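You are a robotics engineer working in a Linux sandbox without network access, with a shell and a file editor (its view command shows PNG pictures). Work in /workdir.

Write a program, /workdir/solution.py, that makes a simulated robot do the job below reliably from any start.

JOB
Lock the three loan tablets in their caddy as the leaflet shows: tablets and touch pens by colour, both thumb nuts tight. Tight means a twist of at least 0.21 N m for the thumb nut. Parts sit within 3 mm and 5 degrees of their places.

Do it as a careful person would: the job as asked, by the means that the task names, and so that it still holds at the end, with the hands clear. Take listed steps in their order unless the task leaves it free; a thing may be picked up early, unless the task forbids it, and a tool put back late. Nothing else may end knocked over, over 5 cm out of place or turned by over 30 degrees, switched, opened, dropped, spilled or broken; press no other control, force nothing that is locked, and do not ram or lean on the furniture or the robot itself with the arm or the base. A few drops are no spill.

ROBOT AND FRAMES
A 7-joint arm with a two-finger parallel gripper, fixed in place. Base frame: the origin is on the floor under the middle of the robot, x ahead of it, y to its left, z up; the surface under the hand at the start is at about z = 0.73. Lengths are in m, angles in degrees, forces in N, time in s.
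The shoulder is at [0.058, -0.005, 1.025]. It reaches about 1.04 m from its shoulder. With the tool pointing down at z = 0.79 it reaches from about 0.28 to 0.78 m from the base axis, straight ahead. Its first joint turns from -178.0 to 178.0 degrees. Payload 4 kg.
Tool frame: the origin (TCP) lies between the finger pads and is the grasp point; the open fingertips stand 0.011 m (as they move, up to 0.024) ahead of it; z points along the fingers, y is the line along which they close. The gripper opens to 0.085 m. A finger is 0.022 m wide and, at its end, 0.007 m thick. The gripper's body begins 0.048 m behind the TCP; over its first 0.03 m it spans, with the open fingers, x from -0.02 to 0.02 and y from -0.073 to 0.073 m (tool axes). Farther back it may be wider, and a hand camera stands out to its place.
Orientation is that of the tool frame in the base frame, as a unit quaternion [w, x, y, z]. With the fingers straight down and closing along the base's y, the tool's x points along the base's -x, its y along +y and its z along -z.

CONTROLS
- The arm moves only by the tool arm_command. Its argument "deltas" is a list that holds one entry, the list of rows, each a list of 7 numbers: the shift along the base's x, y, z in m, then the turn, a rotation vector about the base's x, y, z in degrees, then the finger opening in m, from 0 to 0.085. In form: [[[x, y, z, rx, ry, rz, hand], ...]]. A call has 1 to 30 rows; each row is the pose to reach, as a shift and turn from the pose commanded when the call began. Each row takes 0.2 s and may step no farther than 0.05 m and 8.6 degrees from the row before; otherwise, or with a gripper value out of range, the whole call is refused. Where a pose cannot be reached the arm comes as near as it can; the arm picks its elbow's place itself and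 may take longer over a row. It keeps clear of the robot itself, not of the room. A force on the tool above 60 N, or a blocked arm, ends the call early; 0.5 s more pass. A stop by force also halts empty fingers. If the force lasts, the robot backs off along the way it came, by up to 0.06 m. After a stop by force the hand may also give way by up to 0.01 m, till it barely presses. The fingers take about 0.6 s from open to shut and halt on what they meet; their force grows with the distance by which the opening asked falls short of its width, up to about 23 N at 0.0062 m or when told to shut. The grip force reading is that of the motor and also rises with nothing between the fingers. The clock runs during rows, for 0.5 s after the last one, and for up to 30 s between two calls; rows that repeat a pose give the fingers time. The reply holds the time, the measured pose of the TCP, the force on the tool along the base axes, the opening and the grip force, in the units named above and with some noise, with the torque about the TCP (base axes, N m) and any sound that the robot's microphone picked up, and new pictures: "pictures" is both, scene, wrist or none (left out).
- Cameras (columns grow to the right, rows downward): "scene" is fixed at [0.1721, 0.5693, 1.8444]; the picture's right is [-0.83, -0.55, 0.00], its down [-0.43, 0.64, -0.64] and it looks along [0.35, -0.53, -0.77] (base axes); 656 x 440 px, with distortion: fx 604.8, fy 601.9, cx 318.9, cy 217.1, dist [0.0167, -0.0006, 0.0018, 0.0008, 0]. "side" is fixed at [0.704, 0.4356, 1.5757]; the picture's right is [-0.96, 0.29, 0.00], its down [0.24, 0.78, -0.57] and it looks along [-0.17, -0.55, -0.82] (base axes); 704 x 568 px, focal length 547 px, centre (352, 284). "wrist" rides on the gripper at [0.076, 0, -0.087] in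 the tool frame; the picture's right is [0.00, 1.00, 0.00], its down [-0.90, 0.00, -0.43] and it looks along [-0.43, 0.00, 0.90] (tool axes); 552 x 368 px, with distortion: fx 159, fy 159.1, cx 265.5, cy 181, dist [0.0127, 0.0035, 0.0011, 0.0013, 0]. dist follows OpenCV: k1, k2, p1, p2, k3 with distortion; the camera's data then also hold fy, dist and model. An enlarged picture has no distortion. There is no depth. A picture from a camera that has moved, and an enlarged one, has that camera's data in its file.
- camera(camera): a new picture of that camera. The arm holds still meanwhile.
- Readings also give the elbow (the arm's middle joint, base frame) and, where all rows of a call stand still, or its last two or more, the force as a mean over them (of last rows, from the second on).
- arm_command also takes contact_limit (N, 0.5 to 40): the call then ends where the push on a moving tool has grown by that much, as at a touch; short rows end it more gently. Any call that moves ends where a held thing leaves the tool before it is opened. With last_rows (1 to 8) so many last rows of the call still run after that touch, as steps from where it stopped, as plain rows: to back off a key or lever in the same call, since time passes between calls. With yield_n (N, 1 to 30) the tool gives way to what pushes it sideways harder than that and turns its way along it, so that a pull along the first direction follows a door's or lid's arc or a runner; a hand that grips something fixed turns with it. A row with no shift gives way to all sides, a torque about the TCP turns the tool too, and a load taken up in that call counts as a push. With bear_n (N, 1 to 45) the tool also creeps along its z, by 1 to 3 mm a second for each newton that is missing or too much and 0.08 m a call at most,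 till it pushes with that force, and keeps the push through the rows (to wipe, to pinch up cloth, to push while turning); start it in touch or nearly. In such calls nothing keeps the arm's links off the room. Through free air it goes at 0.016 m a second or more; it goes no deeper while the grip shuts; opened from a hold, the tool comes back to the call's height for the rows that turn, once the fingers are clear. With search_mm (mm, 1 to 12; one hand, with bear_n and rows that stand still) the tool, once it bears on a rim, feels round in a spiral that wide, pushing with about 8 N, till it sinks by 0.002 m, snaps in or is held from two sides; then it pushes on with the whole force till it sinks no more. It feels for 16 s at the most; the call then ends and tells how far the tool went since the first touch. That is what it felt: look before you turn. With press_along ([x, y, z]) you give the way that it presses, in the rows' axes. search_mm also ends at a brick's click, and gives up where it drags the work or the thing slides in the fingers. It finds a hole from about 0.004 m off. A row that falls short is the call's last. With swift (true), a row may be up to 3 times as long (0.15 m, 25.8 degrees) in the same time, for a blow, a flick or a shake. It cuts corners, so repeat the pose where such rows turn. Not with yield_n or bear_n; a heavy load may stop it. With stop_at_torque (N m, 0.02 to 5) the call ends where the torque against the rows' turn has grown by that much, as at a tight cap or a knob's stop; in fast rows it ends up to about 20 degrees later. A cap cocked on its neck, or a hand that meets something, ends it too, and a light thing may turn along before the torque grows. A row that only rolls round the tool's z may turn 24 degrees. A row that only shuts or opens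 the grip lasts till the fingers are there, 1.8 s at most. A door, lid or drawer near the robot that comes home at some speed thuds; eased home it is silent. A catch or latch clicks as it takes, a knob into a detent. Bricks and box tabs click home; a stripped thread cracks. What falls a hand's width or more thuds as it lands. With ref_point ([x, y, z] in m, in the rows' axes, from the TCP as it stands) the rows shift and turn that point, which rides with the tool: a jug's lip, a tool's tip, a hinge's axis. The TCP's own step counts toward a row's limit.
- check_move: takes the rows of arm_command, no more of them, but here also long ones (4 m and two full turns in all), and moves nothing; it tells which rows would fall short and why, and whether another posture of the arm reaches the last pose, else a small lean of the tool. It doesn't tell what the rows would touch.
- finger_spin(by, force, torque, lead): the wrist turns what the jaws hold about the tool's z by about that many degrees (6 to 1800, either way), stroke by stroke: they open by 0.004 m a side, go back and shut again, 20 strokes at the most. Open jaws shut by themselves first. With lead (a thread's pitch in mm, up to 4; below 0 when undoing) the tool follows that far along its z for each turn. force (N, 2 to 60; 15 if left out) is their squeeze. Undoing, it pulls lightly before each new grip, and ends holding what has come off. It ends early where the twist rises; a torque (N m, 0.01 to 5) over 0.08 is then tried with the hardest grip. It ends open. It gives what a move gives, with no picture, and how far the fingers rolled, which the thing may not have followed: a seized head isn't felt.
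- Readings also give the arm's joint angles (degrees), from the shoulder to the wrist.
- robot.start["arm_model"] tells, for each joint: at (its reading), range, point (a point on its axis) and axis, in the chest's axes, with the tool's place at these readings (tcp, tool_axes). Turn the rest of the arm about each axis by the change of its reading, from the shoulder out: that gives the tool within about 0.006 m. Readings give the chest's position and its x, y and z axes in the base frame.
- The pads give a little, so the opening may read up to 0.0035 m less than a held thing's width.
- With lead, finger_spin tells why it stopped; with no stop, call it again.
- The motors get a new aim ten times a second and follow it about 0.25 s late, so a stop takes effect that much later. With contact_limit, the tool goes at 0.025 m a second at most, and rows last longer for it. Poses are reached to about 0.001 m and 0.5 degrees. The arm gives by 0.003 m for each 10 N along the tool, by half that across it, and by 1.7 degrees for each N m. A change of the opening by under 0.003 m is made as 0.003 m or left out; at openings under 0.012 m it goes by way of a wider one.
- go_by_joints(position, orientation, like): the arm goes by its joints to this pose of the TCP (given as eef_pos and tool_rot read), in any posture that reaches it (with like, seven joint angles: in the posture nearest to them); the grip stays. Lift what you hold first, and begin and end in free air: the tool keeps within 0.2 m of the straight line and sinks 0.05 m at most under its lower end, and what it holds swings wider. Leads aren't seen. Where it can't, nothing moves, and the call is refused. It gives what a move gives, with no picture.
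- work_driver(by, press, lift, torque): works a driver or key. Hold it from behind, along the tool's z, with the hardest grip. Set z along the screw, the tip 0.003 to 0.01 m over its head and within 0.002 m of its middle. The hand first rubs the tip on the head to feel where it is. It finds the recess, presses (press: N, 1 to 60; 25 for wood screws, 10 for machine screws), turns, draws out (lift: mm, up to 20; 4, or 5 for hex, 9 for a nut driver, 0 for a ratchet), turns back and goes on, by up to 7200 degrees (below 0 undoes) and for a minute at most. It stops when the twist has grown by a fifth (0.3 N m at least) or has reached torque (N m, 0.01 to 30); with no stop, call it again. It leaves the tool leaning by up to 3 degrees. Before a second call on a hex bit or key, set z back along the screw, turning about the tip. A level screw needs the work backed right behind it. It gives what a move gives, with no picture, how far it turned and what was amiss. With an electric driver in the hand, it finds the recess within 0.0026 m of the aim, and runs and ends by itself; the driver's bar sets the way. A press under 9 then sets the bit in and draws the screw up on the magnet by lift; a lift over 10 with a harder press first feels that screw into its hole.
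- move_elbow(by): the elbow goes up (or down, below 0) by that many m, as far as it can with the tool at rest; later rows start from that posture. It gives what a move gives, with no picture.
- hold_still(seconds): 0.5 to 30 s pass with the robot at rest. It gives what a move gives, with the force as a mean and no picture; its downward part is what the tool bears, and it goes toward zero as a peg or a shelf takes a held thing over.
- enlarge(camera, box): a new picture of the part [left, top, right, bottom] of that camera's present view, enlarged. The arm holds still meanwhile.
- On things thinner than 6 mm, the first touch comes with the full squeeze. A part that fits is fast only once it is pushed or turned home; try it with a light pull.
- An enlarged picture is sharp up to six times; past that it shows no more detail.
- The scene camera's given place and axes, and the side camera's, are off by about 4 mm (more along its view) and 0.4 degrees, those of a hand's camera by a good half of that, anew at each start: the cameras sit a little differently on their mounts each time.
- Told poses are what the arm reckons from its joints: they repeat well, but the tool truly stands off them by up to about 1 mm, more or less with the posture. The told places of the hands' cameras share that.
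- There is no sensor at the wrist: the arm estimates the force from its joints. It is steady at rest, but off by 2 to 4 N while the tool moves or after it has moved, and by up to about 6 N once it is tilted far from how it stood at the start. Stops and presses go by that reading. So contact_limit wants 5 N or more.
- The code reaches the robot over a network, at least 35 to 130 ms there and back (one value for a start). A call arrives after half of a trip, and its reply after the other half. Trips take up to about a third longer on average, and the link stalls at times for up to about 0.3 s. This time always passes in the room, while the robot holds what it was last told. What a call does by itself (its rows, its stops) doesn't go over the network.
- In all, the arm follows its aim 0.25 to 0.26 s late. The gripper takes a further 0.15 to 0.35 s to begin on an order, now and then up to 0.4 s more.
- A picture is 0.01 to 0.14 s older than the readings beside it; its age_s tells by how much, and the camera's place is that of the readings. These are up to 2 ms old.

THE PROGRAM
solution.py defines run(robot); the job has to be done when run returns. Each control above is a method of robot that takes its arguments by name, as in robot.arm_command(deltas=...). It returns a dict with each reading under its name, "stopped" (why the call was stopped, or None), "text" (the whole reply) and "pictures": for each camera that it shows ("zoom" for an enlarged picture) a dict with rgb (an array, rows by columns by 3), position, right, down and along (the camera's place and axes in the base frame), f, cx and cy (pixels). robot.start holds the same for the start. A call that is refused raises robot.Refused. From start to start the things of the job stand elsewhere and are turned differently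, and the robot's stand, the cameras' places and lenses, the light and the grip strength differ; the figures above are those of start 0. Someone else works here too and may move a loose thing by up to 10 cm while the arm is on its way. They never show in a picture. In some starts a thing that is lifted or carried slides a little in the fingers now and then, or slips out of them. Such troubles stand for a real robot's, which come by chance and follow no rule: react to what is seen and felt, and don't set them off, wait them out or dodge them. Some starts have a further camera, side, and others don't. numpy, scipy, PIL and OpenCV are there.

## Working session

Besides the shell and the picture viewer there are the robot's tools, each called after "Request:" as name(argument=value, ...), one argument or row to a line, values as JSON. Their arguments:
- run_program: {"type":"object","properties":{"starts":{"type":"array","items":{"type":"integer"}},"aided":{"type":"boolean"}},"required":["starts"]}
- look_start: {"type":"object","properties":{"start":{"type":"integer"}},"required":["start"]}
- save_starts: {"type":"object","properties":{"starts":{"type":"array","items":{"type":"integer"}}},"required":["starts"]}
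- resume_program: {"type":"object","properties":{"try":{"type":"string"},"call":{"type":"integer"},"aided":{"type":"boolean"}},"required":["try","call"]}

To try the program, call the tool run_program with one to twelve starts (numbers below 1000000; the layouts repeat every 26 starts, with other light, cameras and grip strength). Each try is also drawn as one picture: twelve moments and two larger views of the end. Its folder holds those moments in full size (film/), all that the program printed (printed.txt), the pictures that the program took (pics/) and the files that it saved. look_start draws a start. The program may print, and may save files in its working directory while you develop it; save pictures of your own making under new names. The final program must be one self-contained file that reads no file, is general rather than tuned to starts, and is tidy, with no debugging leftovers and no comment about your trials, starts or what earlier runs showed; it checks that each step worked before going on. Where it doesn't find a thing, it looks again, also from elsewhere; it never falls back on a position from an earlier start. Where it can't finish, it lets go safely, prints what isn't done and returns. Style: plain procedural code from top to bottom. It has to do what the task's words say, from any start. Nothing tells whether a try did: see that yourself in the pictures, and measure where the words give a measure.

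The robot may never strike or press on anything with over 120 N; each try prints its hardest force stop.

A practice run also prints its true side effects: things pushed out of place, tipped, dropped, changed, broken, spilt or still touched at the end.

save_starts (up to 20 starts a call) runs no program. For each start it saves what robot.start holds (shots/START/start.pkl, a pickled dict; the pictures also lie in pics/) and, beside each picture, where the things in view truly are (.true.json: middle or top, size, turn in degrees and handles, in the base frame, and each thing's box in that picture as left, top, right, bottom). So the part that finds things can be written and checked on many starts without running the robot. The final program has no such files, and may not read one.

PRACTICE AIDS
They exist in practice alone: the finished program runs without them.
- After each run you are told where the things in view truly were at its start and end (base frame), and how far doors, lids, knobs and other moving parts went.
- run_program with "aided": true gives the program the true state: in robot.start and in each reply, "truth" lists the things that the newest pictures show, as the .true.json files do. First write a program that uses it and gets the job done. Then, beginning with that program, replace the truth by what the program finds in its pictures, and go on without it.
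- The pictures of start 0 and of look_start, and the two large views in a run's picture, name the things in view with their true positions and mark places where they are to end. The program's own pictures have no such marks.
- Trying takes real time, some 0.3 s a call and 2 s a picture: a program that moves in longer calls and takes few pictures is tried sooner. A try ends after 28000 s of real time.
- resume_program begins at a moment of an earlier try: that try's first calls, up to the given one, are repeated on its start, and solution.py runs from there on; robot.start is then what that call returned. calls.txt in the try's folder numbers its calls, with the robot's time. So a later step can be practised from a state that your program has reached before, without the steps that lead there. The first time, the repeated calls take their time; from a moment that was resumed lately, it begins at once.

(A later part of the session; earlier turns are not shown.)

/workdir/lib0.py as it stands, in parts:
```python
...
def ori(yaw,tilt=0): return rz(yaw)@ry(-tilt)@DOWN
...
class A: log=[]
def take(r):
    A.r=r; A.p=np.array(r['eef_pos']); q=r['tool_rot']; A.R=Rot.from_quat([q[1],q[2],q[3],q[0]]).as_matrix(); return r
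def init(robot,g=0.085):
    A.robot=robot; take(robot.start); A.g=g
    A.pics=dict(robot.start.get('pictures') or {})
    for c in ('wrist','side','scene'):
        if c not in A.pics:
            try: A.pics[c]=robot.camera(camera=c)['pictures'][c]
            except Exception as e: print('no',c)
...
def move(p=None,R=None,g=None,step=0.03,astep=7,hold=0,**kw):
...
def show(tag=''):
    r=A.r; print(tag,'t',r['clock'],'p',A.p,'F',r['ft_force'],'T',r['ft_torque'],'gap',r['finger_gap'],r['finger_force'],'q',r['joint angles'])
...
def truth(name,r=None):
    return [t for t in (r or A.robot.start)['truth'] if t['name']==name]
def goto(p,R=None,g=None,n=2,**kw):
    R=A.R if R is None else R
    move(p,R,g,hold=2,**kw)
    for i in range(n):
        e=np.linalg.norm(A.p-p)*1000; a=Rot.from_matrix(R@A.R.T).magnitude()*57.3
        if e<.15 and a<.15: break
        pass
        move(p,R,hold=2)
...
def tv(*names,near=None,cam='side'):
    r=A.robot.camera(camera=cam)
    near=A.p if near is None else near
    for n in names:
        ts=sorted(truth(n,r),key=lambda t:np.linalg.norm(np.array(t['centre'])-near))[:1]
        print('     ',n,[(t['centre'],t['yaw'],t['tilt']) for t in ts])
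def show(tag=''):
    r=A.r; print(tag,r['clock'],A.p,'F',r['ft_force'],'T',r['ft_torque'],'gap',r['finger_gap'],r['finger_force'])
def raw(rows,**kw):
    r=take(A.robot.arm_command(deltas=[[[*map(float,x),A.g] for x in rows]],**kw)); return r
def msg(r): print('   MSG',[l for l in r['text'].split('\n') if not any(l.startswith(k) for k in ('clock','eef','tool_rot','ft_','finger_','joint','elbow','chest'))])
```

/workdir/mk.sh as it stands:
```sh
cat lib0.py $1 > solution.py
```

```bash
cd /workdir && cat runs/015_start0/printed.txt | cut -c1-170
```

```text
down 193.8 [ 0.4237 -0.1885  0.7549] F [-1.5, 0.1, 0.7] T [0.1, 0.0, 0.25] gap 0.0452 0.0
[-0.0016  0.0007  0.0168]
shut 195.5 [ 0.4234 -0.1888  0.7559] F [-1.7, -0.8, 2.3] T [0.05, -0.08, 0.17] gap 0.0296 22.4
      thumb nut [([0.429, -0.193, 0.737], 104.0, 1)]
      thumb nut [([0.429, -0.192, 0.957], 104.0, 1)]
over 206.0 [ 0.6338 -0.4162  0.9275] F [0.9, 1.1, 0.6] T [-0.11, 0.27, 0.05] gap 0.0296 22.9
      thumb nut [([0.64, -0.415, 0.909], 145.0, 1)]
ins 207.5 [ 0.6342 -0.4159  0.9212] F [-2.3, 1.9, 6.3] T [0.08, 0.25, 0.17] gap 0.0292 23.3
      thumb nut [([0.641, -0.415, 0.902], 143.0, 0)]
axis [ 0.6413 -0.4153  0.9049]
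0 211.6 [-0.1 -0.6 -0.3] [-2.5, -1.3, 4.4] [0.25, -0.11, 0.24] 0.0292 None
      thumb nut [([0.641, -0.415, 0.902], 62.0, 0)]
1 219.8 [ 0.8 -0.5 -4.4] [-0.8, -0.7, 0.6] [0.04, -0.08, 0.11] 0.0296 stopped in row 8: the torque grew by the amount asked; the commanded pose is now the measured one
yaw -25.16353878463638
still 221.4 [ 0.6356 -0.4128  0.9162] F [-1.3, -0.5, 0.2] T [0.06, -0.09, 0.12] gap 0.0296 22.1
2 229.5 [-0.5 -0.5  0.1] [-2.9, -2.6, -1.3] [0.32, -0.06, 0.21] 0.03 None
3 237.9 [-0.2 -0.8  0.7] [-2.4, -2.3, -0.4] [0.12, -0.1, 0.19] 0.0296 None
4 246.2 [-0.5 -0.4  0.5] [-4.9, -1.8, -0.6] [0.2, -0.23, 0.22] 0.0292 None
      thumb nut [([0.641, -0.415, 0.901], 152.0, 0)]
5 252.4 [-0.3  0.   0.8] [-0.7, -1.9, -0.6] [0.24, 0.16, 0.14] 0.03 stopped in row 6: the torque grew by the amount asked; the commanded pose is now the measured one
yaw -10.42296388284482
still 253.9 [ 0.634  -0.4139  0.9203] F [-0.1, -1.5, -0.5] T [0.22, 0.21, 0.13] gap 0.03 23.0
6 262.3 [-0.5 -0.8  0.2] [-3.4, -2.0, -1.0] [0.16, -0.22, 0.14] 0.0292 None
7 270.5 [-0.5 -0.6  0.1] [-2.0, -0.4, -0.1] [0.11, -0.32, 0.16] 0.0296 stopped in row 13: the torque grew by the amount asked; the commanded pose is now the measured one
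yaw -51.14371375699404
still 272.1 [ 0.6364 -0.4102  0.9191] F [-1.7, -0.4, -0.2] T [0.12, -0.32, 0.17] gap 0.0296 22.7
8 279.4 [-0.2 -0.6 -0.2] [-1.2, -1.1, 0.5] [0.28, 0.14, 0.21] 0.03 stopped in row 7: the torque grew by the amount asked; the commanded pose is now the measured one
      thumb nut [([0.641, -0.415, 0.901], -23.0, 0)]
yaw -18.440339345383506
still 281.1 [ 0.6343 -0.4136  0.9185] F [-0.8, -1.2, 0.5] T [0.28, 0.11, 0.21] gap 0.03 23.2
9 289.8 [-0.5 -0.7  0.4] [-2.6, -4.3, 0.1] [0.49, -0.22, 0.35] 0.03 None
10 299.0 [-0.3 -1.   0.6] [-1.3, -1.3, -2.1] [0.09, -0.17, 0.18] 0.0292 stopped in row 15: the torque grew by the amount asked; the commanded pose is now the measured one
yaw -63.35564486412048
still 300.5 [ 0.6378 -0.4098  0.9187] F [-1.6, -0.6, -2.0] T [0.11, -0.17, 0.18] gap 0.0292 22.4
11 309.2 [-0.5 -0.8  0.4] [-2.3, -2.4, -1.1] [0.05, -0.17, 0.23] 0.03 None
12 318.5 [-0.3 -1.7  0.2] [-1.1, -5.3, -1.0] [0.14, -0.26, 0.21] 0.0288 None
      thumb nut [([0.641, -0.415, 0.9], 30.0, 0)]
13 327.8 [-0.4 -1.1  0.1] [-3.0, -3.4, -1.6] [0.16, -0.12, 0.27] 0.0296 None
14 336.7 [-0.6 -1.2 -0.5] [-2.9, -3.6, -2.0] [0.09, -0.19, 0.26] 0.0296 None
15 345.6 [-0.3 -1.6  0.3] [-2.8, -3.3, -1.3] [0.12, -0.23, 0.11] 0.0292 None
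16 355.7 [ 0.2 -1.  -0.8] [-2.6, -1.9, -0.2] [0.33, -0.35, 0.36] 0.03 stopped in row 13: the torque grew by the amount asked; the commanded pose is now the measured one
      thumb nut [([0.641, -0.415, 0.898], 91.0, 0)]
yaw -55.38737131589548
still 357.4 [ 0.6373 -0.4103  0.9156] F [-3.1, -1.0, -0.3] T [0.33, -0.35, 0.37] gap 0.0296 22.6
17 367.6 [-0.6 -0.4  1.6] [-2.5, -1.5, -1.5] [0.13, -0.05, 0.23] 0.03 stopped in row 16: the torque grew by the amount asked; the commanded pose is now the measured one
yaw -68.22536815289976
still 369.3 [ 0.6381 -0.4089  0.9177] F [-1.8, -1.3, -1.9] T [0.15, -0.05, 0.25] gap 0.03 22.8
18 375.8 [-0.5 -0.2  0.4] [-0.5, -0.5, -0.4] [0.18, 0.0, 0.14] 0.0292 stopped in row 6: the torque grew by the amount asked; the commanded pose is now the measured one
yaw -9.574283302337543
still 377.4 [ 0.6336 -0.4142  0.9163] F [-0.7, -0.4, -0.5] T [0.17, -0.02, 0.13] gap 0.0292 22.5
19 385.7 [-0.5 -0.9 -0.2] [-3.5, -4.1, -1.0] [0.59, -0.15, 0.23] 0.03 None
20 396.5 [-0.5 -1.   0.2] [-4.0, -3.0, -0.2] [0.28, -0.18, 0.17] 0.0296 None
      thumb nut [([0.641, -0.415, 0.898], -156.0, 0)]
21 406.5 [-0.5 -1.1  0.9] [-3.5, -4.1, -0.4] [0.09, -0.34, 0.36] 0.0292 None
22 415.0 [-0.6 -1.3  0.3] [-2.8, -3.3, -2.1] [0.12, -0.41, 0.19] 0.03 None
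23 423.4 [-0.9 -0.9 -0.4] [-5.4, -2.5, -2.3] [0.22, -0.3, 0.32] 0.0296 None
24 431.7 [-0.7 -0.9  0. ] [-4.5, -1.9, -1.5] [0.11, -0.24, 0.27] 0.0292 None
      thumb nut [([0.64, -0.415, 0.897], -116.0, 0)]
25 440.8 [-0.7 -1.2 -0.4] [-4.2, -3.7, -1.3] [0.18, -0.23, 0.28] 0.03 None
      thumb nut [([0.64, -0.415, 0.896], 164.0, 0)]
back 444.8 [ 0.6341 -0.4158  0.9137] F [-0.8, 1.7, -0.4] T [-0.07, 0.01, -0.11] gap 0.04 0.1
26 449.4 [-0.1 -1.1  0.1] [-1.9, -1.4, -1.0] [0.13, -0.09, 0.21] 0.0296 stopped in row 11: the torque grew by the amount asked; the commanded pose is now the measured one
      thumb nut [([0.64, -0.415, 0.896], 121.0, 0)]
yaw -38.568615057248266
still 451.1 [ 0.6355 -0.4117  0.9137] F [-1.5, -0.7, -0.9] T [0.24, -0.14, 0.2] gap 0.0296 23.0
back 455.1 [ 0.6343 -0.4159  0.9132] F [0.2, 0.9, 0.1] T [0.01, 0.06, -0.02] gap 0.0408 0.0
27 463.1 [-0.7 -1.8  0.4] [-1.4, -4.4, -2.3] [0.19, -0.17, 0.29] 0.03 None
      thumb nut [([0.64, -0.415, 0.896], 41.0, 0)]
back 467.1 [ 0.6337 -0.4162  0.913 ] F [-0.7, 1.4, -1.0] T [0.01, -0.05, 0.04] gap 0.04 0.0
28 471.9 [-0.7 -1.5  0.2] [-3.0, -4.7, -1.4] [0.17, -0.16, 0.2] 0.0296 None
      thumb nut [([0.64, -0.415, 0.896], -38.0, 0)]
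back 475.9 [ 0.6342 -0.4155  0.9128] F [-0.4, 0.8, -0.9] T [0.04, 0.07, 0.1] gap 0.04 0.0
29 480.3 [-1.3 -1.7  0.8] [-1.7, -2.6, -0.9] [0.1, -0.09, 0.09] 0.0292 None
      thumb nut [([0.64, -0.415, 0.895], -119.0, 0)]
back 484.2 [ 0.6339 -0.4165  0.9128] F [-2.1, 0.4, 0.4] T [0.13, -0.12, -0.05] gap 0.0404 0.0
30 489.7 [-1.2 -1.8  0.8] [-3.7, -3.7, 0.0] [0.24, -0.28, 0.28] 0.03 None
      thumb nut [([0.64, -0.415, 0.895], 161.0, 0)]
back 493.8 [ 0.6339 -0.4161  0.9129] F [-0.1, 0.3, 0.7] T [0.22, 0.15, -0.02] gap 0.04 0.6
31 499.0 [-0.7 -0.9  1.1] [-1.3, -0.4, -0.7] [0.16, -0.26, 0.05] 0.0292 stopped in row 12: the torque grew by the amount asked; the commanded pose is now the measured one
      thumb nut [([0.64, -0.415, 0.895], 119.0, 0)]
yaw -45.05191658182178
still 500.7 [ 0.6354 -0.411   0.9133] F [-0.4, -0.3, -1.9] T [-0.18, -0.02, 0.09] gap 0.0292 23.0
back 504.6 [ 0.6342 -0.4163  0.9127] F [0.1, 2.0, 0.4] T [-0.15, -0.01, -0.17] gap 0.0404 0.1
32 506.7 [ 0.3 -0.3  1.6] [0.4, -0.1, -0.2] [0.18, -0.05, -0.06] 0.0296 stopped in row 5: the torque grew by the amount asked; the commanded pose is now the measured one
      thumb nut [([0.64, -0.415, 0.895], 108.0, 0)]
yaw -5.857028537453515
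still 508.4 [ 0.6342 -0.4148  0.9135] F [0.5, 0.0, -1.1] T [0.19, -0.04, -0.05] gap 0.0296 22.9
back 512.1 [ 0.6338 -0.4156  0.9125] F [0.1, 0.2, 1.6] T [0.11, 0.09, 0.07] gap 0.04 0.1
      caddy base [([0.626, -0.327, 0.815], -90.0, 0)]
[-57.7, 50.4, -24.5, 66.1, -6.8, 45.5, 53.8]
```

```bash
cd /workdir && tail -8 runs/015_start0/calls.txt | cut -c1-200; cat > e2.py <<'E'
S=np.array([.64115,-.32716,0]); BY=.266
def run(robot):
    init(robot,.04)
    T=30; az=-35
    H=np.array([-.0016,0,.0168]); 
    C=np.array([.6405,-.4153,.8990])
    r=robot.camera(camera='side'); print(truth('thumb nut',r)[0])
    move(A.p+[0,0,.01]); goto(C-ori(az+40,T)@H,ori(az+40,T)); show('start')
    A.cp=C-ori(az+40,T)@H
    def arc(a0,a1,n,g,**kw):
        A.g=g
        rows=[[0]*6]
        p0=A.cp
        for s in list(np.linspace(0,1,n+1)[1:]):
            a=a0+(a1-a0)*s; p=C-ori(a,T)@H
            rows.append([*(p-p0),0,0,a-a0])
        A.cp=p
        return raw(rows+[rows[-1]]*2,**kw)
    for k in range(2):
        a=az+40
        for i in range(10):
            r=arc(a,a-8,4,0); a-=8
            print(i,round(np.degrees(np.arctan2(A.R[1,0],A.R[0,0]))-a,2),r['ft_force'],r['ft_torque'],r['finger_gap'],r['stopped'],end=' ')
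            if 'sound' in r['text']: msg(r)
            tv('thumb nut')
        r=arc(a,a,1,.04); show('open'); tv('caddy base')
        arc(a,az+40,14,.04); show('back')
    move(A.p+[0,0,.05])
E
sh mk.sh e2.py
```

```text
215 499.1 s camera
216 500.7 s hold_still
217 504.6 s arm_command
218 506.7 s arm_command
219 506.8 s camera
220 508.4 s hold_still
221 512.1 s arm_command
222 512.2 s camera
```

Request:
resume_program(
  try="015_start0",
  call=221,
  aided=true,
)

```text
start 0: the program ran to its end; ended at 571 s after 55 calls; force stops 0; side effects: none; picture: runs/016_start0/film.png
truly, at the start (base frame, m): caddy base middle [0.627, -0.327, 0.815], turned -90.0 degrees; loan tablet middle [0.605, -0.017, 0.803], turned -90.0 degrees; loan tablet middle [0.605, 0.015, 0.803], turned -90.0 degrees; loan tablet middle [0.605, 0.048, 0.803], turned -90.0 degrees; divider middle [0.605, 0.08, 0.776], turned -90.0 degrees; divider middle [0.605, 0.107, 0.776], turned -90.0 degrees; divider middle [0.605, 0.134, 0.776], turned -90.0 degrees; divider middle [0.605, 0.161, 0.776], turned -90.0 degrees; touch pen middle [0.63, 0.22, 0.789], turned -90.0 degrees; touch pen middle [0.67, 0.22, 0.789], turned -90.0 degrees; touch pen middle [0.71, 0.22, 0.789], turned -90.0 degrees; lock bar middle [0.652, -0.162, 0.736], turned 9.0 degrees; spacer sleeve middle [0.744, 0.222, 0.748], turned 137.0 degrees; spacer sleeve middle [0.739, 0.18, 0.748], turned -32.0 degrees; thumb nut middle [0.429, -0.193, 0.737], turned 105.0 degrees; thumb nut middle [0.445, -0.104, 0.737], turned -85.0 degrees
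truly, at the end (base frame, m): caddy base middle [0.626, -0.327, 0.815], turned -90.0 degrees; loan tablet middle [0.605, -0.017, 0.803], turned -90.0 degrees; loan tablet middle [0.605, 0.015, 0.803], turned -90.0 degrees; loan tablet middle [0.605, 0.048, 0.803], turned -90.0 degrees; divider middle [0.605, 0.08, 0.776], turned -90.0 degrees; divider middle [0.605, 0.107, 0.776], turned -90.0 degrees; divider middle [0.605, 0.134, 0.776], turned -90.0 degrees; divider middle [0.605, 0.161, 0.776], turned -90.0 degrees; touch pen middle [0.512, -0.367, 0.791], turned -91.0 degrees; touch pen middle [0.516, -0.284, 0.791], turned -90.0 degrees; touch pen middle [0.513, -0.327, 0.791], turned -91.0 degrees; lock bar middle [0.64, -0.327, 0.882], turned -90.0 degrees; spacer sleeve middle [0.641, -0.239, 0.858], turned 102.0 degrees; spacer sleeve middle [0.64, -0.415, 0.858], turned -65.0 degrees; thumb nut middle [0.64, -0.415, 0.895], turned 107.0 degrees; thumb nut middle [0.445, -0.104, 0.737], turned -85.0 degrees
3 None       thumb nut [([0.64, -0.415, 0.895], 108.0, 0)]
2 0.29 [1.1, -0.3, -1.0] [0.17, -0.03, -0.15] 0.0296 None       thumb nut [([0.64, -0.415, 0.895], 108.0, 0)]
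3 0.32 [-0.9, 0.5, -1.8] [-0.05, 0.06, 0.26] 0.0292 None       thumb nut [([0.64, -0.415, 0.895], 108.0, 0)]
4 0.62 [-1.2, -1.3, -1.3] [0.3, -0.17, 0.31] 0.0296 None       thumb nut [([0.64, -0.415, 0.895], 107.0, 0)]
5 0.32 [-2.6, -0.3, -1.0] [0.37, -0.38, 0.43] 0.03 None       thumb nut [([0.64, -0.415, 0.895], 107.0, 0)]
6 0.15 [-3.4, -1.4, -0.7] [0.26, -0.14, 0.26] 0.0296 None       thumb nut [([0.64, -0.415, 0.895], 107.0, 0)]
7 0.44 [-3.1, -4.1, -1.1] [0.26, -0.38, 0.65] 0.0292 None       thumb nut [([0.64, -0.415, 0.895], 107.0, 0)]
8 0.73 [-2.5, -3.7, -1.8] [0.17, -0.07, 0.46] 0.0296 None       thumb nut [([0.64, -0.415, 0.895], 107.0, 0)]
9 0.33 [-3.4, -2.0, -1.9] [0.08, -0.11, 0.33] 0.03 None       thumb nut [([0.64, -0.415, 0.895], 107.0, 0)]
open 539.7 [ 0.6387 -0.4085  0.9143] F [-0.7, 0.0, -1.9] T [0.17, -0.06, 0.16] gap 0.04 0.1
      caddy base [([0.626, -0.327, 0.815], -90.0, 0)]
back 543.8 [ 0.6331 -0.417   0.9146] F [0.0, 2.0, -1.8] T [-0.14, -0.06, -0.09] gap 0.04 0.1
0 0.88 [0.6, -0.1, -1.0] [-0.03, -0.19, 0.15] 0.0292 None       thumb nut [([0.64, -0.415, 0.895], 107.0, 0)]
1 0.66 [0.5, -0.6, -1.2] [0.03, -0.04, 0.06] 0.03 None       thumb nut [([0.64, -0.415, 0.895], 107.0, 0)]
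2 0.48 [0.9, -0.7, -0.3] [0.33, -0.06, -0.06] 0.0296 None       thumb nut [([0.64, -0.415, 0.895], 107.0, 0)]
3 0.34 [0.9, -1.1, -0.8] [-0.07, -0.08, 0.12] 0.0292 None       thumb nut [([0.64, -0.415, 0.895], 107.0, 0)]
4 0.55 [-0.5, -0.9, -0.9] [0.19, -0.12, 0.29] 0.0296 None       thumb nut [([0.64, -0.415, 0.895], 107.0, 0)]
5 0.47 [-2.0, -2.0, 0.0] [0.39, 0.0, 0.28] 0.03 None       thumb nut [([0.64, -0.415, 0.895], 107.0, 0)]
6 0.04 [-1.4, -1.8, -0.9] [0.04, -0.17, 0.01] 0.0296 None       thumb nut [([0.64, -0.415, 0.895], 107.0, 0)]
7 0.58 [-2.2, -3.0, -1.9] [0.02, -0.15, 0.39] 0.0288 None       thumb nut [([0.64, -0.415, 0.895], 107.0, 0)]
8 0.81 [-3.5, -2.3, -2.0] [0.22, -0.12, 0.46] 0.0296 None       thumb nut [([0.64, -0.415, 0.895], 107.0, 0)]
9 0.79 [-4.5, -1.7, -1.7] [0.25, -0.21, 0.35] 0.03 None       thumb nut [([0.64, -0.415, 0.895], 107.0, 0)]
open 566.4 [ 0.6382 -0.4085  0.915 ] F [-0.9, -0.6, -2.2] T [0.17, -0.08, 0.24] gap 0.04 0.0
      caddy base [([0.626, -0.327, 0.815], -90.0, 0)]
back 570.5 [ 0.6326 -0.4162  0.9147] F [-0.8, 0.1, -1.4] T [0.05, -0.2, 0.17] gap 0.04 0.0
```

```bash
cd /workdir && cat runs/016_start0/printed.txt | cut -c1-400
```

```text
{'name': 'thumb nut', 'centre': [0.64, -0.415, 0.895], 'size': [0.03, 0.03, 0.014], 'yaw': 108.0, 'tilt': 0, 'foot_top_z': [0.888, 0.902]}
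start 516.9 [ 0.6334 -0.4158  0.9151] F [-0.8, 0.8, -0.5] T [0.05, -0.04, 0.04] gap 0.04 0.1
0 0.84 [2.2, -0.2, 1.0] [0.05, -0.15, 0.25] 0.0296 None       thumb nut [([0.64, -0.415, 0.895], 108.0, 0)]
1 0.36 [-1.0, -0.2, 0.5] [0.22, -0.07, 0.32] 0.03 None       thumb nut [([0.64, -0.415, 0.895], 108.0, 0)]
2 0.29 [1.1, -0.3, -1.0] [0.17, -0.03, -0.15] 0.0296 None       thumb nut [([0.64, -0.415, 0.895], 108.0, 0)]
3 0.32 [-0.9, 0.5, -1.8] [-0.05, 0.06, 0.26] 0.0292 None       thumb nut [([0.64, -0.415, 0.895], 108.0, 0)]
4 0.62 [-1.2, -1.3, -1.3] [0.3, -0.17, 0.31] 0.0296 None       thumb nut [([0.64, -0.415, 0.895], 107.0, 0)]
5 0.32 [-2.6, -0.3, -1.0] [0.37, -0.38, 0.43] 0.03 None       thumb nut [([0.64, -0.415, 0.895], 107.0, 0)]
6 0.15 [-3.4, -1.4, -0.7] [0.26, -0.14, 0.26] 0.0296 None       thumb nut [([0.64, -0.415, 0.895], 107.0, 0)]
7 0.44 [-3.1, -4.1, -1.1] [0.26, -0.38, 0.65] 0.0292 None       thumb nut [([0.64, -0.415, 0.895], 107.0, 0)]
8 0.73 [-2.5, -3.7, -1.8] [0.17, -0.07, 0.46] 0.0296 None       thumb nut [([0.64, -0.415, 0.895], 107.0, 0)]
9 0.33 [-3.4, -2.0, -1.9] [0.08, -0.11, 0.33] 0.03 None       thumb nut [([0.64, -0.415, 0.895], 107.0, 0)]
open 539.7 [ 0.6387 -0.4085  0.9143] F [-0.7, 0.0, -1.9] T [0.17, -0.06, 0.16] gap 0.04 0.1
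      caddy base [([0.626, -0.327, 0.815], -90.0, 0)]
back 543.8 [ 0.6331 -0.417   0.9146] F [0.0, 2.0, -1.8] T [-0.14, -0.06, -0.09] gap 0.04 0.1
0 0.88 [0.6, -0.1, -1.0] [-0.03, -0.19, 0.15] 0.0292 None       thumb nut [([0.64, -0.415, 0.895], 107.0, 0)]
1 0.66 [0.5, -0.6, -1.2] [0.03, -0.04, 0.06] 0.03 None       thumb nut [([0.64, -0.415, 0.895], 107.0, 0)]
2 0.48 [0.9, -0.7, -0.3] [0.33, -0.06, -0.06] 0.0296 None       thumb nut [([0.64, -0.415, 0.895], 107.0, 0)]
3 0.34 [0.9, -1.1, -0.8] [-0.07, -0.08, 0.12] 0.0292 None       thumb nut [([0.64, -0.415, 0.895], 107.0, 0)]
4 0.55 [-0.5, -0.9, -0.9] [0.19, -0.12, 0.29] 0.0296 None       thumb nut [([0.64, -0.415, 0.895], 107.0, 0)]
5 0.47 [-2.0, -2.0, 0.0] [0.39, 0.0, 0.28] 0.03 None       thumb nut [([0.64, -0.415, 0.895], 107.0, 0)]
6 0.04 [-1.4, -1.8, -0.9] [0.04, -0.17, 0.01] 0.0296 None       thumb nut [([0.64, -0.415, 0.895], 107.0, 0)]
7 0.58 [-2.2, -3.0, -1.9] [0.02, -0.15, 0.39] 0.0288 None       thumb nut [([0.64, -0.415, 0.895], 107.0, 0)]
8 0.81 [-3.5, -2.3, -2.0] [0.22, -0.12, 0.46] 0.0296 None       thumb nut [([0.64, -0.415, 0.895], 107.0, 0)]
9 0.79 [-4.5, -1.7, -1.7] [0.25, -0.21, 0.35] 0.03 None       thumb nut [([0.64, -0.415, 0.895], 107.0, 0)]
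open 566.4 [ 0.6382 -0.4085  0.915 ] F [-0.9, -0.6, -2.2] T [0.17, -0.08, 0.24] gap 0.04 0.0
      caddy base [([0.626, -0.327, 0.815], -90.0, 0)]
back 570.5 [ 0.6326 -0.4162  0.9147] F [-0.8, 0.1, -1.4] T [0.05, -0.2, 0.17] gap 0.04 0.0
```

```bash
cd /workdir && cat > e2.py <<'E'
def run(robot):
    init(robot,.04)
    T=30; az=-35
    H=np.array([-.0016,0,.0168]); 
    C=np.array([.6405,-.4153,.8990])
    R=ori(0,T)
    move(A.p+[0,0,.01]); goto(C-R@H+[0,0,.001],R); show('start')
    move(g=0); show('shut')
    raw([[0,0,-.0005*i,0,0,0] for i in range(1,5)]); show('down')
    for i in range(6):
        raw([[0,0,-.0005*i,0,0,0] for i in range(1,5)]); show('down')
    move(g=.04); show('open')
    move(A.p+[0,0,.012]); show('up')
    Ts=[take(robot.hold_still(seconds=.5))['ft_torque'] for i in range(12)]
    print(np.array(Ts).mean(0),np.array(Ts).std(0))
    Ts=[take(robot.hold_still(seconds=3))['ft_torque'] for i in range(6)]
    print(np.array(Ts).mean(0),np.array(Ts).std(0)); print(A.r['text'])
    move(A.p+[0,0,.05])
E
sh mk.sh e2.py
```

```text
(no output)
```

Request:
resume_program(
  try="015_start0",
  call=221,
  aided=true,
)

```text
start 0: the program ran to its end; ended at 565 s after 36 calls; force stops 0; side effects: none; picture: runs/017_start0/film.png
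truly, at the start (base frame, m): caddy base middle [0.627, -0.327, 0.815], turned -90.0 degrees; loan tablet middle [0.605, -0.017, 0.803], turned -90.0 degrees; loan tablet middle [0.605, 0.015, 0.803], turned -90.0 degrees; loan tablet middle [0.605, 0.048, 0.803], turned -90.0 degrees; divider middle [0.605, 0.08, 0.776], turned -90.0 degrees; divider middle [0.605, 0.107, 0.776], turned -90.0 degrees; divider middle [0.605, 0.134, 0.776], turned -90.0 degrees; divider middle [0.605, 0.161, 0.776], turned -90.0 degrees; touch pen middle [0.63, 0.22, 0.789], turned -90.0 degrees; touch pen middle [0.67, 0.22, 0.789], turned -90.0 degrees; touch pen middle [0.71, 0.22, 0.789], turned -90.0 degrees; lock bar middle [0.652, -0.162, 0.736], turned 9.0 degrees; spacer sleeve middle [0.744, 0.222, 0.748], turned 137.0 degrees; spacer sleeve middle [0.739, 0.18, 0.748], turned -32.0 degrees; thumb nut middle [0.429, -0.193, 0.737], turned 105.0 degrees; thumb nut middle [0.445, -0.104, 0.737], turned -85.0 degrees
truly, at the end (base frame, m): caddy base middle [0.626, -0.327, 0.815], turned -90.0 degrees; loan tablet middle [0.605, -0.017, 0.803], turned -90.0 degrees; loan tablet middle [0.605, 0.015, 0.803], turned -90.0 degrees; loan tablet middle [0.605, 0.048, 0.803], turned -90.0 degrees; divider middle [0.605, 0.08, 0.776], turned -90.0 degrees; divider middle [0.605, 0.107, 0.776], turned -90.0 degrees; divider middle [0.605, 0.134, 0.776], turned -90.0 degrees; divider middle [0.605, 0.161, 0.776], turned -90.0 degrees; touch pen middle [0.512, -0.367, 0.791], turned -91.0 degrees; touch pen middle [0.516, -0.284, 0.791], turned -90.0 degrees; touch pen middle [0.513, -0.327, 0.791], turned -91.0 degrees; lock bar middle [0.64, -0.327, 0.882], turned -90.0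 degrees; spacer sleeve middle [0.641, -0.239, 0.858], turned 102.0 degrees; spacer sleeve middle [0.64, -0.415, 0.858], turned -65.0 degrees; thumb nut middle [0.64, -0.415, 0.895], turned 107.0 degrees; thumb nut middle [0.445, -0.104, 0.737], turned -85.0 degrees
start 516.9 [ 0.6333 -0.4155  0.9156] F [-1.0, 1.1, 0.8] T [0.01, -0.05, 0.08] gap 0.04 0.1
shut 518.1 [ 0.6342 -0.4151  0.9156] F [-0.4, -0.1, 0.4] T [-0.22, 0.06, 0.16] gap 0.0292 23.1
down 519.4 [ 0.6342 -0.4151  0.9156] F [-0.6, 0.5, 2.9] T [-0.09, -0.01, 0.04] gap 0.0292 22.9
down 520.8 [ 0.6342 -0.4151  0.9156] F [-2.6, 1.8, 6.5] T [-0.05, 0.09, 0.26] gap 0.0292 23.3
down 522.2 [ 0.6342 -0.4151  0.9156] F [-3.2, 2.1, 8.2] T [0.0, 0.04, 0.19] gap 0.0292 22.8
down 523.5 [ 0.6341 -0.4151  0.9156] F [-4.7, 2.9, 10.7] T [-0.06, 0.08, 0.22] gap 0.0292 22.7
down 524.9 [ 0.6341 -0.4151  0.9155] F [-5.2, 3.4, 12.8] T [-0.08, 0.08, 0.17] gap 0.0292 22.7
down 526.3 [ 0.6341 -0.4151  0.9155] F [-6.2, 4.0, 15.1] T [-0.04, 0.07, 0.21] gap 0.0292 23.0
down 527.6 [ 0.6346 -0.4151  0.9132] F [-4.7, 3.6, 16.0] T [0.14, 0.11, 0.2] gap 0.0292 22.3
open 529.2 [ 0.6345 -0.415   0.913 ] F [-0.1, 1.4, 1.1] T [-0.04, 0.12, 0.04] gap 0.0404 0.0
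up 530.0 [ 0.6335 -0.4158  0.9135] F [0.7, 1.7, 0.8] T [-0.02, 0.17, -0.01] gap 0.0404 0.1
[-0.0167  0.1275 -0.0125] [0.0075 0.0153 0.0072]
[-0.0167  0.0983 -0.0083] [0.016  0.0157 0.0069]
clock: 564.3
eef_pos: [0.6336, -0.4159, 0.9135]
tool_rot: [0.002, 0.966, 0.002, 0.26]
ft_force: [0.0, 1.6, 0.6]
mean force: [0.28, 1.66, 0.54]
ft_torque: [0.0, 0.07, 0.0]
finger_gap: 0.0404
finger_force: 0.1
joint angles: [-55.1, 48.5, -21.3, 68.2, -6.5, 43.0, 47.9]
elbow: [0.234, -0.261, 1.3051]
chest position: [-0.0, -0.0, 1.0248]
chest axes: [[1.0, 0.0, 0.0], [0.0, 1.0, 0.0], [0.0, 0.0, 1.0]]
```

```bash
cd /workdir && cat > e2.py <<'E'
def run(robot):
    init(robot,.04)
    T=30; az=-35
    H=np.array([-.0016,0,.0168]); 
    C=np.array([.6405,-.4153,.8990])
    move(A.p+[0,0,.01]); goto(C-ori(az+20,T)@H,ori(az+20,T)); show('start')
    A.cp=C-ori(az+20,T)@H
    def arc(a0,a1,n,g,**kw):
        A.g=g
        rows=[]
        p0=A.cp
        for s in list(np.linspace(0,1,n+1)[1:]):
            a=a0+(a1-a0)*s; p=C-ori(a,T)@H
            rows.append([*(p-p0),0,0,a-a0])
        A.cp=p
        return raw(rows,**kw)
    def tq(): return take(robot.hold_still(seconds=.5))['ft_torque'][2]
    a=az+20
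    arc(a,a,1,0)
    for i in range(14):
        r=arc(a,a-4,2,0); a-=4
        print(i,round(np.degrees(np.arctan2(A.R[1,0],A.R[0,0]))-a,2),r['finger_gap'],r['finger_force'],tq(),tq())
    r=arc(a,a,1,.04); print('open',tq()); tv('thumb nut')
    arc(a,az+20,14,.04); a=az+20
    for i in range(7):
        arc(a,a,1,0)
        r=arc(a,a-8,3,0); a-=8
        t1=tq(); g=A.r['finger_gap']
        r=arc(a,a,1,.04); t2=tq()
        print(i,g,t1,t2,round(t1-t2,2))
    tv('thumb nut')
    move(A.p+[0,0,.05])
E
sh mk.sh e2.py
```

```text
(no output)
```

Request:
resume_program(
  try="015_start0",
  call=221,
  aided=true,
)

```text
start 0: the program ran to its end; ended at 610 s after 91 calls; force stops 0; side effects: none; picture: runs/018_start0/film.png
truly, at the start (base frame, m): caddy base middle [0.627, -0.327, 0.815], turned -90.0 degrees; loan tablet middle [0.605, -0.017, 0.803], turned -90.0 degrees; loan tablet middle [0.605, 0.015, 0.803], turned -90.0 degrees; loan tablet middle [0.605, 0.048, 0.803], turned -90.0 degrees; divider middle [0.605, 0.08, 0.776], turned -90.0 degrees; divider middle [0.605, 0.107, 0.776], turned -90.0 degrees; divider middle [0.605, 0.134, 0.776], turned -90.0 degrees; divider middle [0.605, 0.161, 0.776], turned -90.0 degrees; touch pen middle [0.63, 0.22, 0.789], turned -90.0 degrees; touch pen middle [0.67, 0.22, 0.789], turned -90.0 degrees; touch pen middle [0.71, 0.22, 0.789], turned -90.0 degrees; lock bar middle [0.652, -0.162, 0.736], turned 9.0 degrees; spacer sleeve middle [0.744, 0.222, 0.748], turned 137.0 degrees; spacer sleeve middle [0.739, 0.18, 0.748], turned -32.0 degrees; thumb nut middle [0.429, -0.193, 0.737], turned 105.0 degrees; thumb nut middle [0.445, -0.104, 0.737], turned -85.0 degrees
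truly, at the end (base frame, m): caddy base middle [0.626, -0.327, 0.815], turned -91.0 degrees; loan tablet middle [0.605, -0.017, 0.803], turned -90.0 degrees; loan tablet middle [0.605, 0.015, 0.803], turned -90.0 degrees; loan tablet middle [0.605, 0.048, 0.803], turned -90.0 degrees; divider middle [0.605, 0.08, 0.776], turned -90.0 degrees; divider middle [0.605, 0.107, 0.776], turned -90.0 degrees; divider middle [0.605, 0.134, 0.776], turned -90.0 degrees; divider middle [0.605, 0.161, 0.776], turned -90.0 degrees; touch pen middle [0.512, -0.366, 0.791], turned -91.0 degrees; touch pen middle [0.516, -0.282, 0.791], turned -91.0 degrees; touch pen middle [0.513, -0.326, 0.791], turned -91.0 degrees; lock bar middle [0.64, -0.327, 0.882], turned -90.0 degrees; spacer sleeve middle [0.641, -0.238, 0.858], turned 102.0 degrees; spacer sleeve middle [0.64, -0.415, 0.858], turned -65.0 degrees; thumb nut middle [0.639, -0.415, 0.895], turned 107.0 degrees; thumb nut middle [0.445, -0.104, 0.737], turned -85.0 degrees
start 517.1 [ 0.634  -0.4136  0.914 ] F [-1.8, 1.0, -0.8] T [-0.01, -0.16, 0.1] gap 0.04 0.0
0 0.36 0.0296 22.9 0.14 -0.03
1 -0.08 0.0292 22.5 -0.09 -0.15
2 0.51 0.0288 22.3 0.16 0.11
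3 0.74 0.0292 22.9 0.46 0.38
4 0.86 0.0296 22.8 0.21 0.09
5 0.7 0.03 22.5 0.24 0.3
6 0.46 0.03 23.1 0.19 0.3
7 0.29 0.03 22.8 0.11 0.17
8 0.19 0.0296 22.5 0.17 0.23
9 0.12 0.0292 23.1 0.13 0.12
10 0.64 0.0288 22.7 0.48 0.48
11 0.84 0.0296 22.7 0.63 0.45
12 0.67 0.0296 22.8 0.38 0.32
13 0.51 0.03 22.9 0.43 0.46
open 0.13
      thumb nut [([0.639, -0.415, 0.895], 107.0, 0)]
0 0.0296 0.08 0.02 0.06
1 0.0292 0.17 0.08 0.09
2 0.03 0.33 0.18 0.15
3 0.03 0.16 0.1 0.06
4 0.0292 -0.06 0.03 -0.09
5 0.0292 0.26 0.08 0.18
6 0.03 0.2 0.2 0.0
      thumb nut [([0.639, -0.415, 0.895], 107.0, 0)]
```

```bash
cd /workdir
python3 - <<'E'
import json,glob,numpy as np
names={}
for s in range(26):
    T={}
    for f in glob.glob(f'shots/{s}/**/*.true.json',recursive=True):
        d=json.load(open(f))
        d=d['things'] if isinstance(d,dict) and 'things' in d else d
        for t in d:
            c=t.get('centre') or t.get('middle') or t.get('top')
            T[(t['name'],tuple(c))]=t
    T=list(T.values())
    for t in T: names[t['name']]=names.get(t['name'],0)+1
    tabs=[t for t in T if t['name']=='loan tablet']; dv=[t for t in T if t['name']=='divider']
    a=np.radians(tabs[0]['yaw']+90); 
    c=np.mean([t['centre'][:2] for t in tabs],0)
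    Rm=np.array([[np.cos(a),np.sin(a)],[-np.sin(a),np.cos(a)]])
    out=f'{s:2d} rack({c[0]:.2f},{c[1]:.2f},{np.degrees(a):.0f}) n{len(tabs)}'
    for n,k in (('caddy base','B'),('lock bar','L'),('spacer sleeve','S'),('thumb nut','N')):
        for t in T:
            if t['name']==n:
                q=Rm@(np.array(t['centre'][:2])-c)*100; r=np.hypot(t['centre'][0]-.06,t['centre'][1])
                out+=f" {k}({q[0]:.0f},{q[1]:.0f}"+(f",{(t['yaw']-tabs[0]['yaw']+180)%360-180:.0f}" if k in 'BL' else '')+f"|{r*100:.0f})"
    print(out)
print(names)
E
```

```text
 0 rack(0.60,0.02,0) n3 B(2,-34,0|65) L(5,-18,99|61) S(14,21|72) S(13,16|70) N(-18,-21|42) N(-16,-12|40)
 1 rack(0.60,-0.18,0) n3 B(2,-32,-7|75) L(-1,-17,90|65) S(15,6|71) S(-21,12|34) N(-27,-20|48) N(-9,-11|54)
 2 rack(0.60,0.22,0) n3 B(0,-33,2|56) L(5,-15,-98|60) S(-4,20|65) S(-14,17|56) N(-30,-15|25) N(-17,-16|38)
 3 rack(0.60,0.22,0) n3 B(0,-33,172|56) L(-15,-16,-87|40) S(-16,8|48) S(14,9|75) N(-29,-15|27) N(-2,-8|54)
 4 rack(0.60,0.22,0) n3 B(2,-33,2|57) L(1,-18,92|55) S(-10,-14|45) S(-5,-13|50) N(-15,-14|40) N(-17,-19|38)
 5 rack(0.66,0.17,0) n3 B(2,-35,-6|64) L(-2,-18,96|57) S(-24,1|40) S(-19,-1|44) N(-11,-10|49) N(-4,-7|56)
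 6 rack(0.60,0.17,0) n3 B(-4,-34,-2|53) L(5,-14,70|59) S(14,5|72) S(-23,2|37) N(-19,-6|37) N(-14,-18|41)
 7 rack(0.49,0.51,45) n3 B(-2,-33,9|70) L(2,-16,83|69) S(-13,3|54) S(-14,-3|52) N(-21,-28|50) N(-15,-12|51)
 8 rack(0.66,0.12,0) n3 B(-1,-33,4|63) L(-3,-16,84|57) S(-20,4|42) S(-11,20|58) N(-12,-8|48) N(-7,-8|53)
 9 rack(0.66,0.17,0) n3 B(-1,-32,-2|61) L(-2,-15,90|57) S(-5,17|64) S(-20,0|43) N(-19,-18|41) N(-14,-9|46)
10 rack(0.49,0.51,45) n3 B(-5,-32,-21|67) L(0,-13,92|67) S(-17,2|50) S(-16,7|52) N(-26,-12|41) N(-4,-8|62)
11 rack(0.60,0.22,0) n3 B(-5,-33,-7|51) L(-7,-18,93|48) S(-24,-26|31) S(-16,12|51) N(-25,-18|30) N(7,-16|62)
12 rack(0.60,0.17,0) n3 B(-8,-31,-2|49) L(-8,-16,88|47) S(-19,14|47) S(12,-15|66) N(-25,-17|29) N(-3,-9|52)
13 rack(0.66,0.22,0) n3 B(0,-32,-1|61) L(5,-18,92|64) S(-5,20|69) S(-4,-9|57) N(-13,-9|49) N(-12,-15|48)
14 rack(0.60,0.12,0) n3 B(1,-34,5|60) L(-26,-22,-15|31) S(-14,-2|41) S(16,19|76) N(-17,-12|37) N(1,-12|56)
15 rack(0.60,-0.18,0) n3 B(-8,-31,-9|68) L(-15,-14,95|51) S(25,22|80) S(-24,3|34) N(-18,-5|43) N(2,-13|64)
16 rack(0.60,0.27,0) n3 B(-2,-30,11|53) L(0,-11,88|57) S(-24,5|44) S(-1,18|70) N(-18,-4|43) N(-21,-11|37)
17 rack(0.66,0.17,0) n3 B(3,-29,0|64) L(-26,-23,-23|34) S(-23,12|47) S(-8,20|63) N(-10,-15|50) N(3,-9|63)
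18 rack(0.51,-0.42,-45) n3 B(-0,-34,5|69) L(-7,-19,85|57) S(16,8|78) S(23,14|86) N(-26,-15|37) N(3,-12|65)
19 rack(0.66,0.17,0) n3 B(-3,-35,0|60) L(3,-18,-79|62) S(-8,-9|52) S(-24,-4|38) N(-17,-20|43) N(-15,-13|45)
20 rack(0.66,0.17,0) n3 B(-5,-35,5|58) L(4,-17,-106|64) S(-11,-8|49) S(15,-3|76) N(-28,-25|33) N(-1,-9|59)
21 rack(0.60,0.17,0) n3 B(-3,-34,-1|55) L(0,-13,89|55) S(-5,23|64) S(-17,5|43) N(-19,-5|37) N(-9,-19|45)
22 rack(0.60,-0.18,0) n3 B(-1,-30,-3|72) L(4,-16,-90|68) S(17,13|71) S(14,9|69) N(-23,-24|52) N(-16,-14|50)
23 rack(0.60,0.17,0) n3 B(-6,-33,0|51) L(3,-17,99|58) S(-24,13|42) S(21,17|83) N(-30,-10|26) N(-15,-10|40)
24 rack(0.60,0.22,0) n3 B(-1,-31,-15|54) L(14,-5,-175|71) S(-18,11|49) S(-3,17|65) N(-16,-9|40) N(-10,-14|45)
25 rack(0.66,0.12,0) n3 B(-1,-30,0|62) L(-25,-17,170|35) S(6,-11|66) S(16,5|77) N(-10,-10|50) N(-8,-16|52)
{'caddy base': 26, 'loan tablet': 78, 'divider': 104, 'touch pen': 78, 'lock bar': 26, 'spacer sleeve': 52, 'thumb nut': 52}
```

```bash
cd /workdir && wc -l geo*.py && cat geo2.py geo4.py && python3 -c "
import pickle
s=pickle.load(open('shots/0/start.pkl','rb'))
print(s.keys()); print(s['arm_model']); print({k:v for k,v in s['pictures']['wrist'].items() if k!='rgb'})"
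```

```text
  27 geo1.py
  55 geo2.py
  21 geo3.py
  19 geo4.py
 122 total
from geo1 import *
import sys
M=[];y=[]
for l in L:
    p,C=cam(l); R=C@N.T
    M.append(np.hstack([R,np.eye(3)])); y.append(p-l['r']['eef_pos'])
x=np.linalg.lstsq(np.vstack(M),np.hstack(y),rcond=None)[0]; print('mount,bias',x*1000,'res',((np.hstack(y)-np.vstack(M)@x)*1000).reshape(-1,3).std(0))
# geometry g: pitch, slot u, tl, tw, dl, dw, ring u, ring r, hole r
names='pitch su tl tw dl dw ru rr hr'.split()
g0=np.array([.04,.015,.2145,.0082,.161,.0046,-.114,.012,.005])
def model(g):
    pitch,su,tl,tw,dl,dw,ru,rr,hr=g; P=[];Nn=[];K=[]
    for k in range(-3,4):
        v=k*pitch/2; l,w=(tl,tw) if k%2==0 else (dl,dw)
        for s in (-1,1):
            for t in np.linspace(-.47,.47,30): P.append([su+t*l,v+s*w/2,0]); Nn.append([0,s,0]); K.append(0)
            for t in (-.15,0,.15): P.append([su+s*l/2,v+t*w,0]); Nn.append([s,0,0]); K.append(1)
    for k in (-1,0,1):
        for a in np.arange(0,6.28,.2):
            n=np.array([np.cos(a),np.sin(a),0]); P.append([ru,k*pitch,0]+rr*n); Nn.append(n); K.append(2)
            P.append([ru,k*pitch,0]+hr*n); Nn.append(n); K.append(3)
    return np.array(P),np.array(Nn,float),np.array(K)
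def world(pose,P): return Rot.from_rotvec(pose[3:]).apply(P)+pose[:3]
def measure(l,P,Nn,K,he,rng):
    im=l['pic']['rgb'].astype(np.float32); H,W=im.shape[:2]
    u=proj(l,P,he); T=np.cross(Nn,[0,0,1]); t=proj(l,P+T*1e-4,he)-u; n=np.stack([-t[:,1],t[:,0]],1); n/=np.linalg.norm(n,axis=1)[:,None]
    d=proj(l,P+Nn*1e-4,he)-u; n*=np.sign((n*d).sum(1))[:,None]; sc=np.abs((n*d).sum(1))/1e-4
    s=np.arange(-1,1.001,.025); off=s[None]*(rng*sc[:,None]+2)
    xy=u[:,None]+off[...,None]*n[:,None]
    gray=cv2.GaussianBlur(im.mean(2),(0,0),.8); chroma=cv2.GaussianBlur(im.max(2)-im.min(2),(0,0),.8)
    pr=np.where((K==2)[:,None],-map_coordinates(chroma,[xy[...,1],xy[...,0]],order=3),map_coordinates(gray,[xy[...,1],xy[...,0]],order=3))
    gr=np.gradient(pr,axis=1)/(off[:,1]-off[:,0])[:,None]; i=gr.argmax(1); r=np.arange(len(i))
    ok=(i>1)&(i<len(s)-2)&(gr[r,i]>6)&(u[:,0]>6)&(u[:,0]<W-7)&(u[:,1]>6)&(u[:,1]<H-7)
    i=i.clip(1,len(s)-2); a,b,c=gr[r,i-1],gr[r,i],gr[r,i+1]
    o=off[r,i]+(off[:,1]-off[:,0])*.5*(a-c)/np.minimum(a-2*b+c,-1e-6)
    return ok,u+o[:,None]*n,n,sc
if __name__=='__main__':
  V=[l for l in L if l['tag'].startswith('base')]
  x=np.r_[.6275,-.327,.752,0,0,0.004,np.zeros(6),g0]
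  for rng in (.003,.002,.001,.0007):
    P,Nn,K=model(x[12:]); Rm=Rot.from_rotvec(x[3:6])
    obs=[measure(l,world(x[:6],P),Rm.apply(Nn),K,x[6:12],rng) for l in V]
    def res(x,sep=False):
        P=world(x[:6],model(x[12:])[0])
        r=[(((proj(l,P,x[6:12])-q)*n).sum(1)/sc*1000)[ok] for l,(ok,q,n,sc) in zip(V,obs)]
        return r if sep else np.concatenate(r)
    x=least_squares(res,x,loss='cauchy',f_scale=.2,x_scale=1e-3).x
    print(x[:3]*1000,np.degrees(x[3:6]),'he',x[6:9]*1000,np.degrees(x[9:12]),dict(zip(names,np.round(x[12:]*1000,2).tolist())))
  print([round(float(np.median(np.abs(r))),3) for r in res(x,True)])
  P=model(x[12:])[0]
  for l,(ok,q,n,sc) in zip(V,obs):
    f=lambda d:(((proj(l,world(x[:6]+np.r_[d[:3],0,0,d[3]],P),x[6:12])-q)*n).sum(1)/sc*1000)[ok]
    s=least_squares(f,np.zeros(4),loss='cauchy',f_scale=.2,x_scale=1e-3)
    print(l['tag'],s.x[:3]*1000,np.degrees(s.x[3:]),np.median(np.abs(s.fun)).round(3),ok.sum())
  np.save('x005.npy',x)
from geo1 import *
x=np.load('x009.npy'); he=x[6:12]
L9=pickle.load(open('runs/009_start0/log.pkl','rb'))
W=lambda P:Rot.from_rotvec(x[3:6]).apply(P)+x[:3]
a=np.linspace(0,6.283,60); circ=lambda c,r:np.array(c)+r*np.stack([np.cos(a),np.sin(a),0*a],1)
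ims=[]
for l in L9[12:18]:
    im=cv2.resize(l['pic']['rgb'][:,:,::-1],None,fx=2,fy=2,interpolation=cv2.INTER_CUBIC)
    for v in (-.09,.09):
        for z,r in ((0,.008),(.084,.008),(.084,.004),(.132,.004),(.144,.0032)):
            u=proj(l,W(circ([0,v,z],r)),he)
            for q in u[::2]: cv2.circle(im,(int((2*q[0]+.5)*8),int((2*q[1]+.5)*8)),6,(0,255,0),-1,cv2.LINE_AA,3)
    ims.append(im)
tile([ims[0][:,300:1104],ims[1][:,:804],ims[3][:,300:1104],ims[4][:,:804]],'pics/t.png',2,600)
k=744/600
def px(a,b,off): return np.array([(a*k+off)/2-.25,b*k/2-.25])
obs=[(12,1,'t',px(192,153,300)),(13,-1,'t',px(477,143,0)),(12,1,'s',px(430,374,300)),(13,-1,'s',px(235,365,0)),(15,1,'s',px(437,215,300)),(16,-1,'s',px(231,209,0))]
def f(y): return np.concatenate([proj(L9[i],W(np.array([y[0],s*y[1],y[2] if t=='t' else y[3]])),he)-u for i,s,t,u in obs])
s=least_squares(f,[0,.09,.144,.084]); print(s.x*1000,s.fun)
dict_keys(['stopped', 'text', 'clock', 'eef_pos', 'tool_rot', 'ft_force', 'ft_torque', 'finger_gap', 'finger_force', 'joint angles', 'elbow', 'chest position', 'chest axes', 'pictures', 'arm_model'])
{'at': [-16.7, 27.26, 28.8, 76.58, -12.99, 79.32, -134.84], 'range': [[-175.0, 175.0], [-126.0, 126.0], [-175.0, 175.0], [2.0, 145.0], [-175.0, 175.0], [-117.0, 117.0], [-175.0, 175.0]], 'point': [[0.06, 0.0, -0.1284], [0.0585, -0.0051, 0.0], [0.1489, -0.0389, 0.187], [0.2455, -0.0621, 0.3726], [0.3941, -0.2028, 0.3328], [0.4676, -0.2765, 0.3133], [0.4679, -0.2765, 0.1458]], 'axis': [[0.0, 0.0, 1.0], [0.2873, 0.9578, 0.0], [-0.4388, 0.1316, -0.8889], [0.6619, 0.7163, -0.2207], [-0.6929, 0.6971, 0.1842], [0.7092, 0.705, 0.0003], [-0.0009, 0.0006, 1.0]], 'slides': [False, False, False, False, False, False, False], 'tcp': [0.468, -0.2766, 0.0038], 'tool_axes': [[-1.0, 0.0003, -0.0009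], [0.0003, 1.0, -0.0006], [0.0009, -0.0006, -1.0]]}
{'position': array([ 0.3928, -0.2759,  1.1151]), 'right': array([ 6.e-04,  1.e+00, -5.e-04]), 'down': array([ 9.020e-01, -3.000e-04,  4.317e-01]), 'along': array([ 4.317e-01, -7.000e-04, -9.020e-01]), 'f': 159.0, 'cx': 265.5, 'cy': 181.0, 'fy': 159.1, 'dist': array([0.0127, 0.0035, 0.0011, 0.0013, 0.    ]), 'model': 'radial', 'age_s': 0.071}
```

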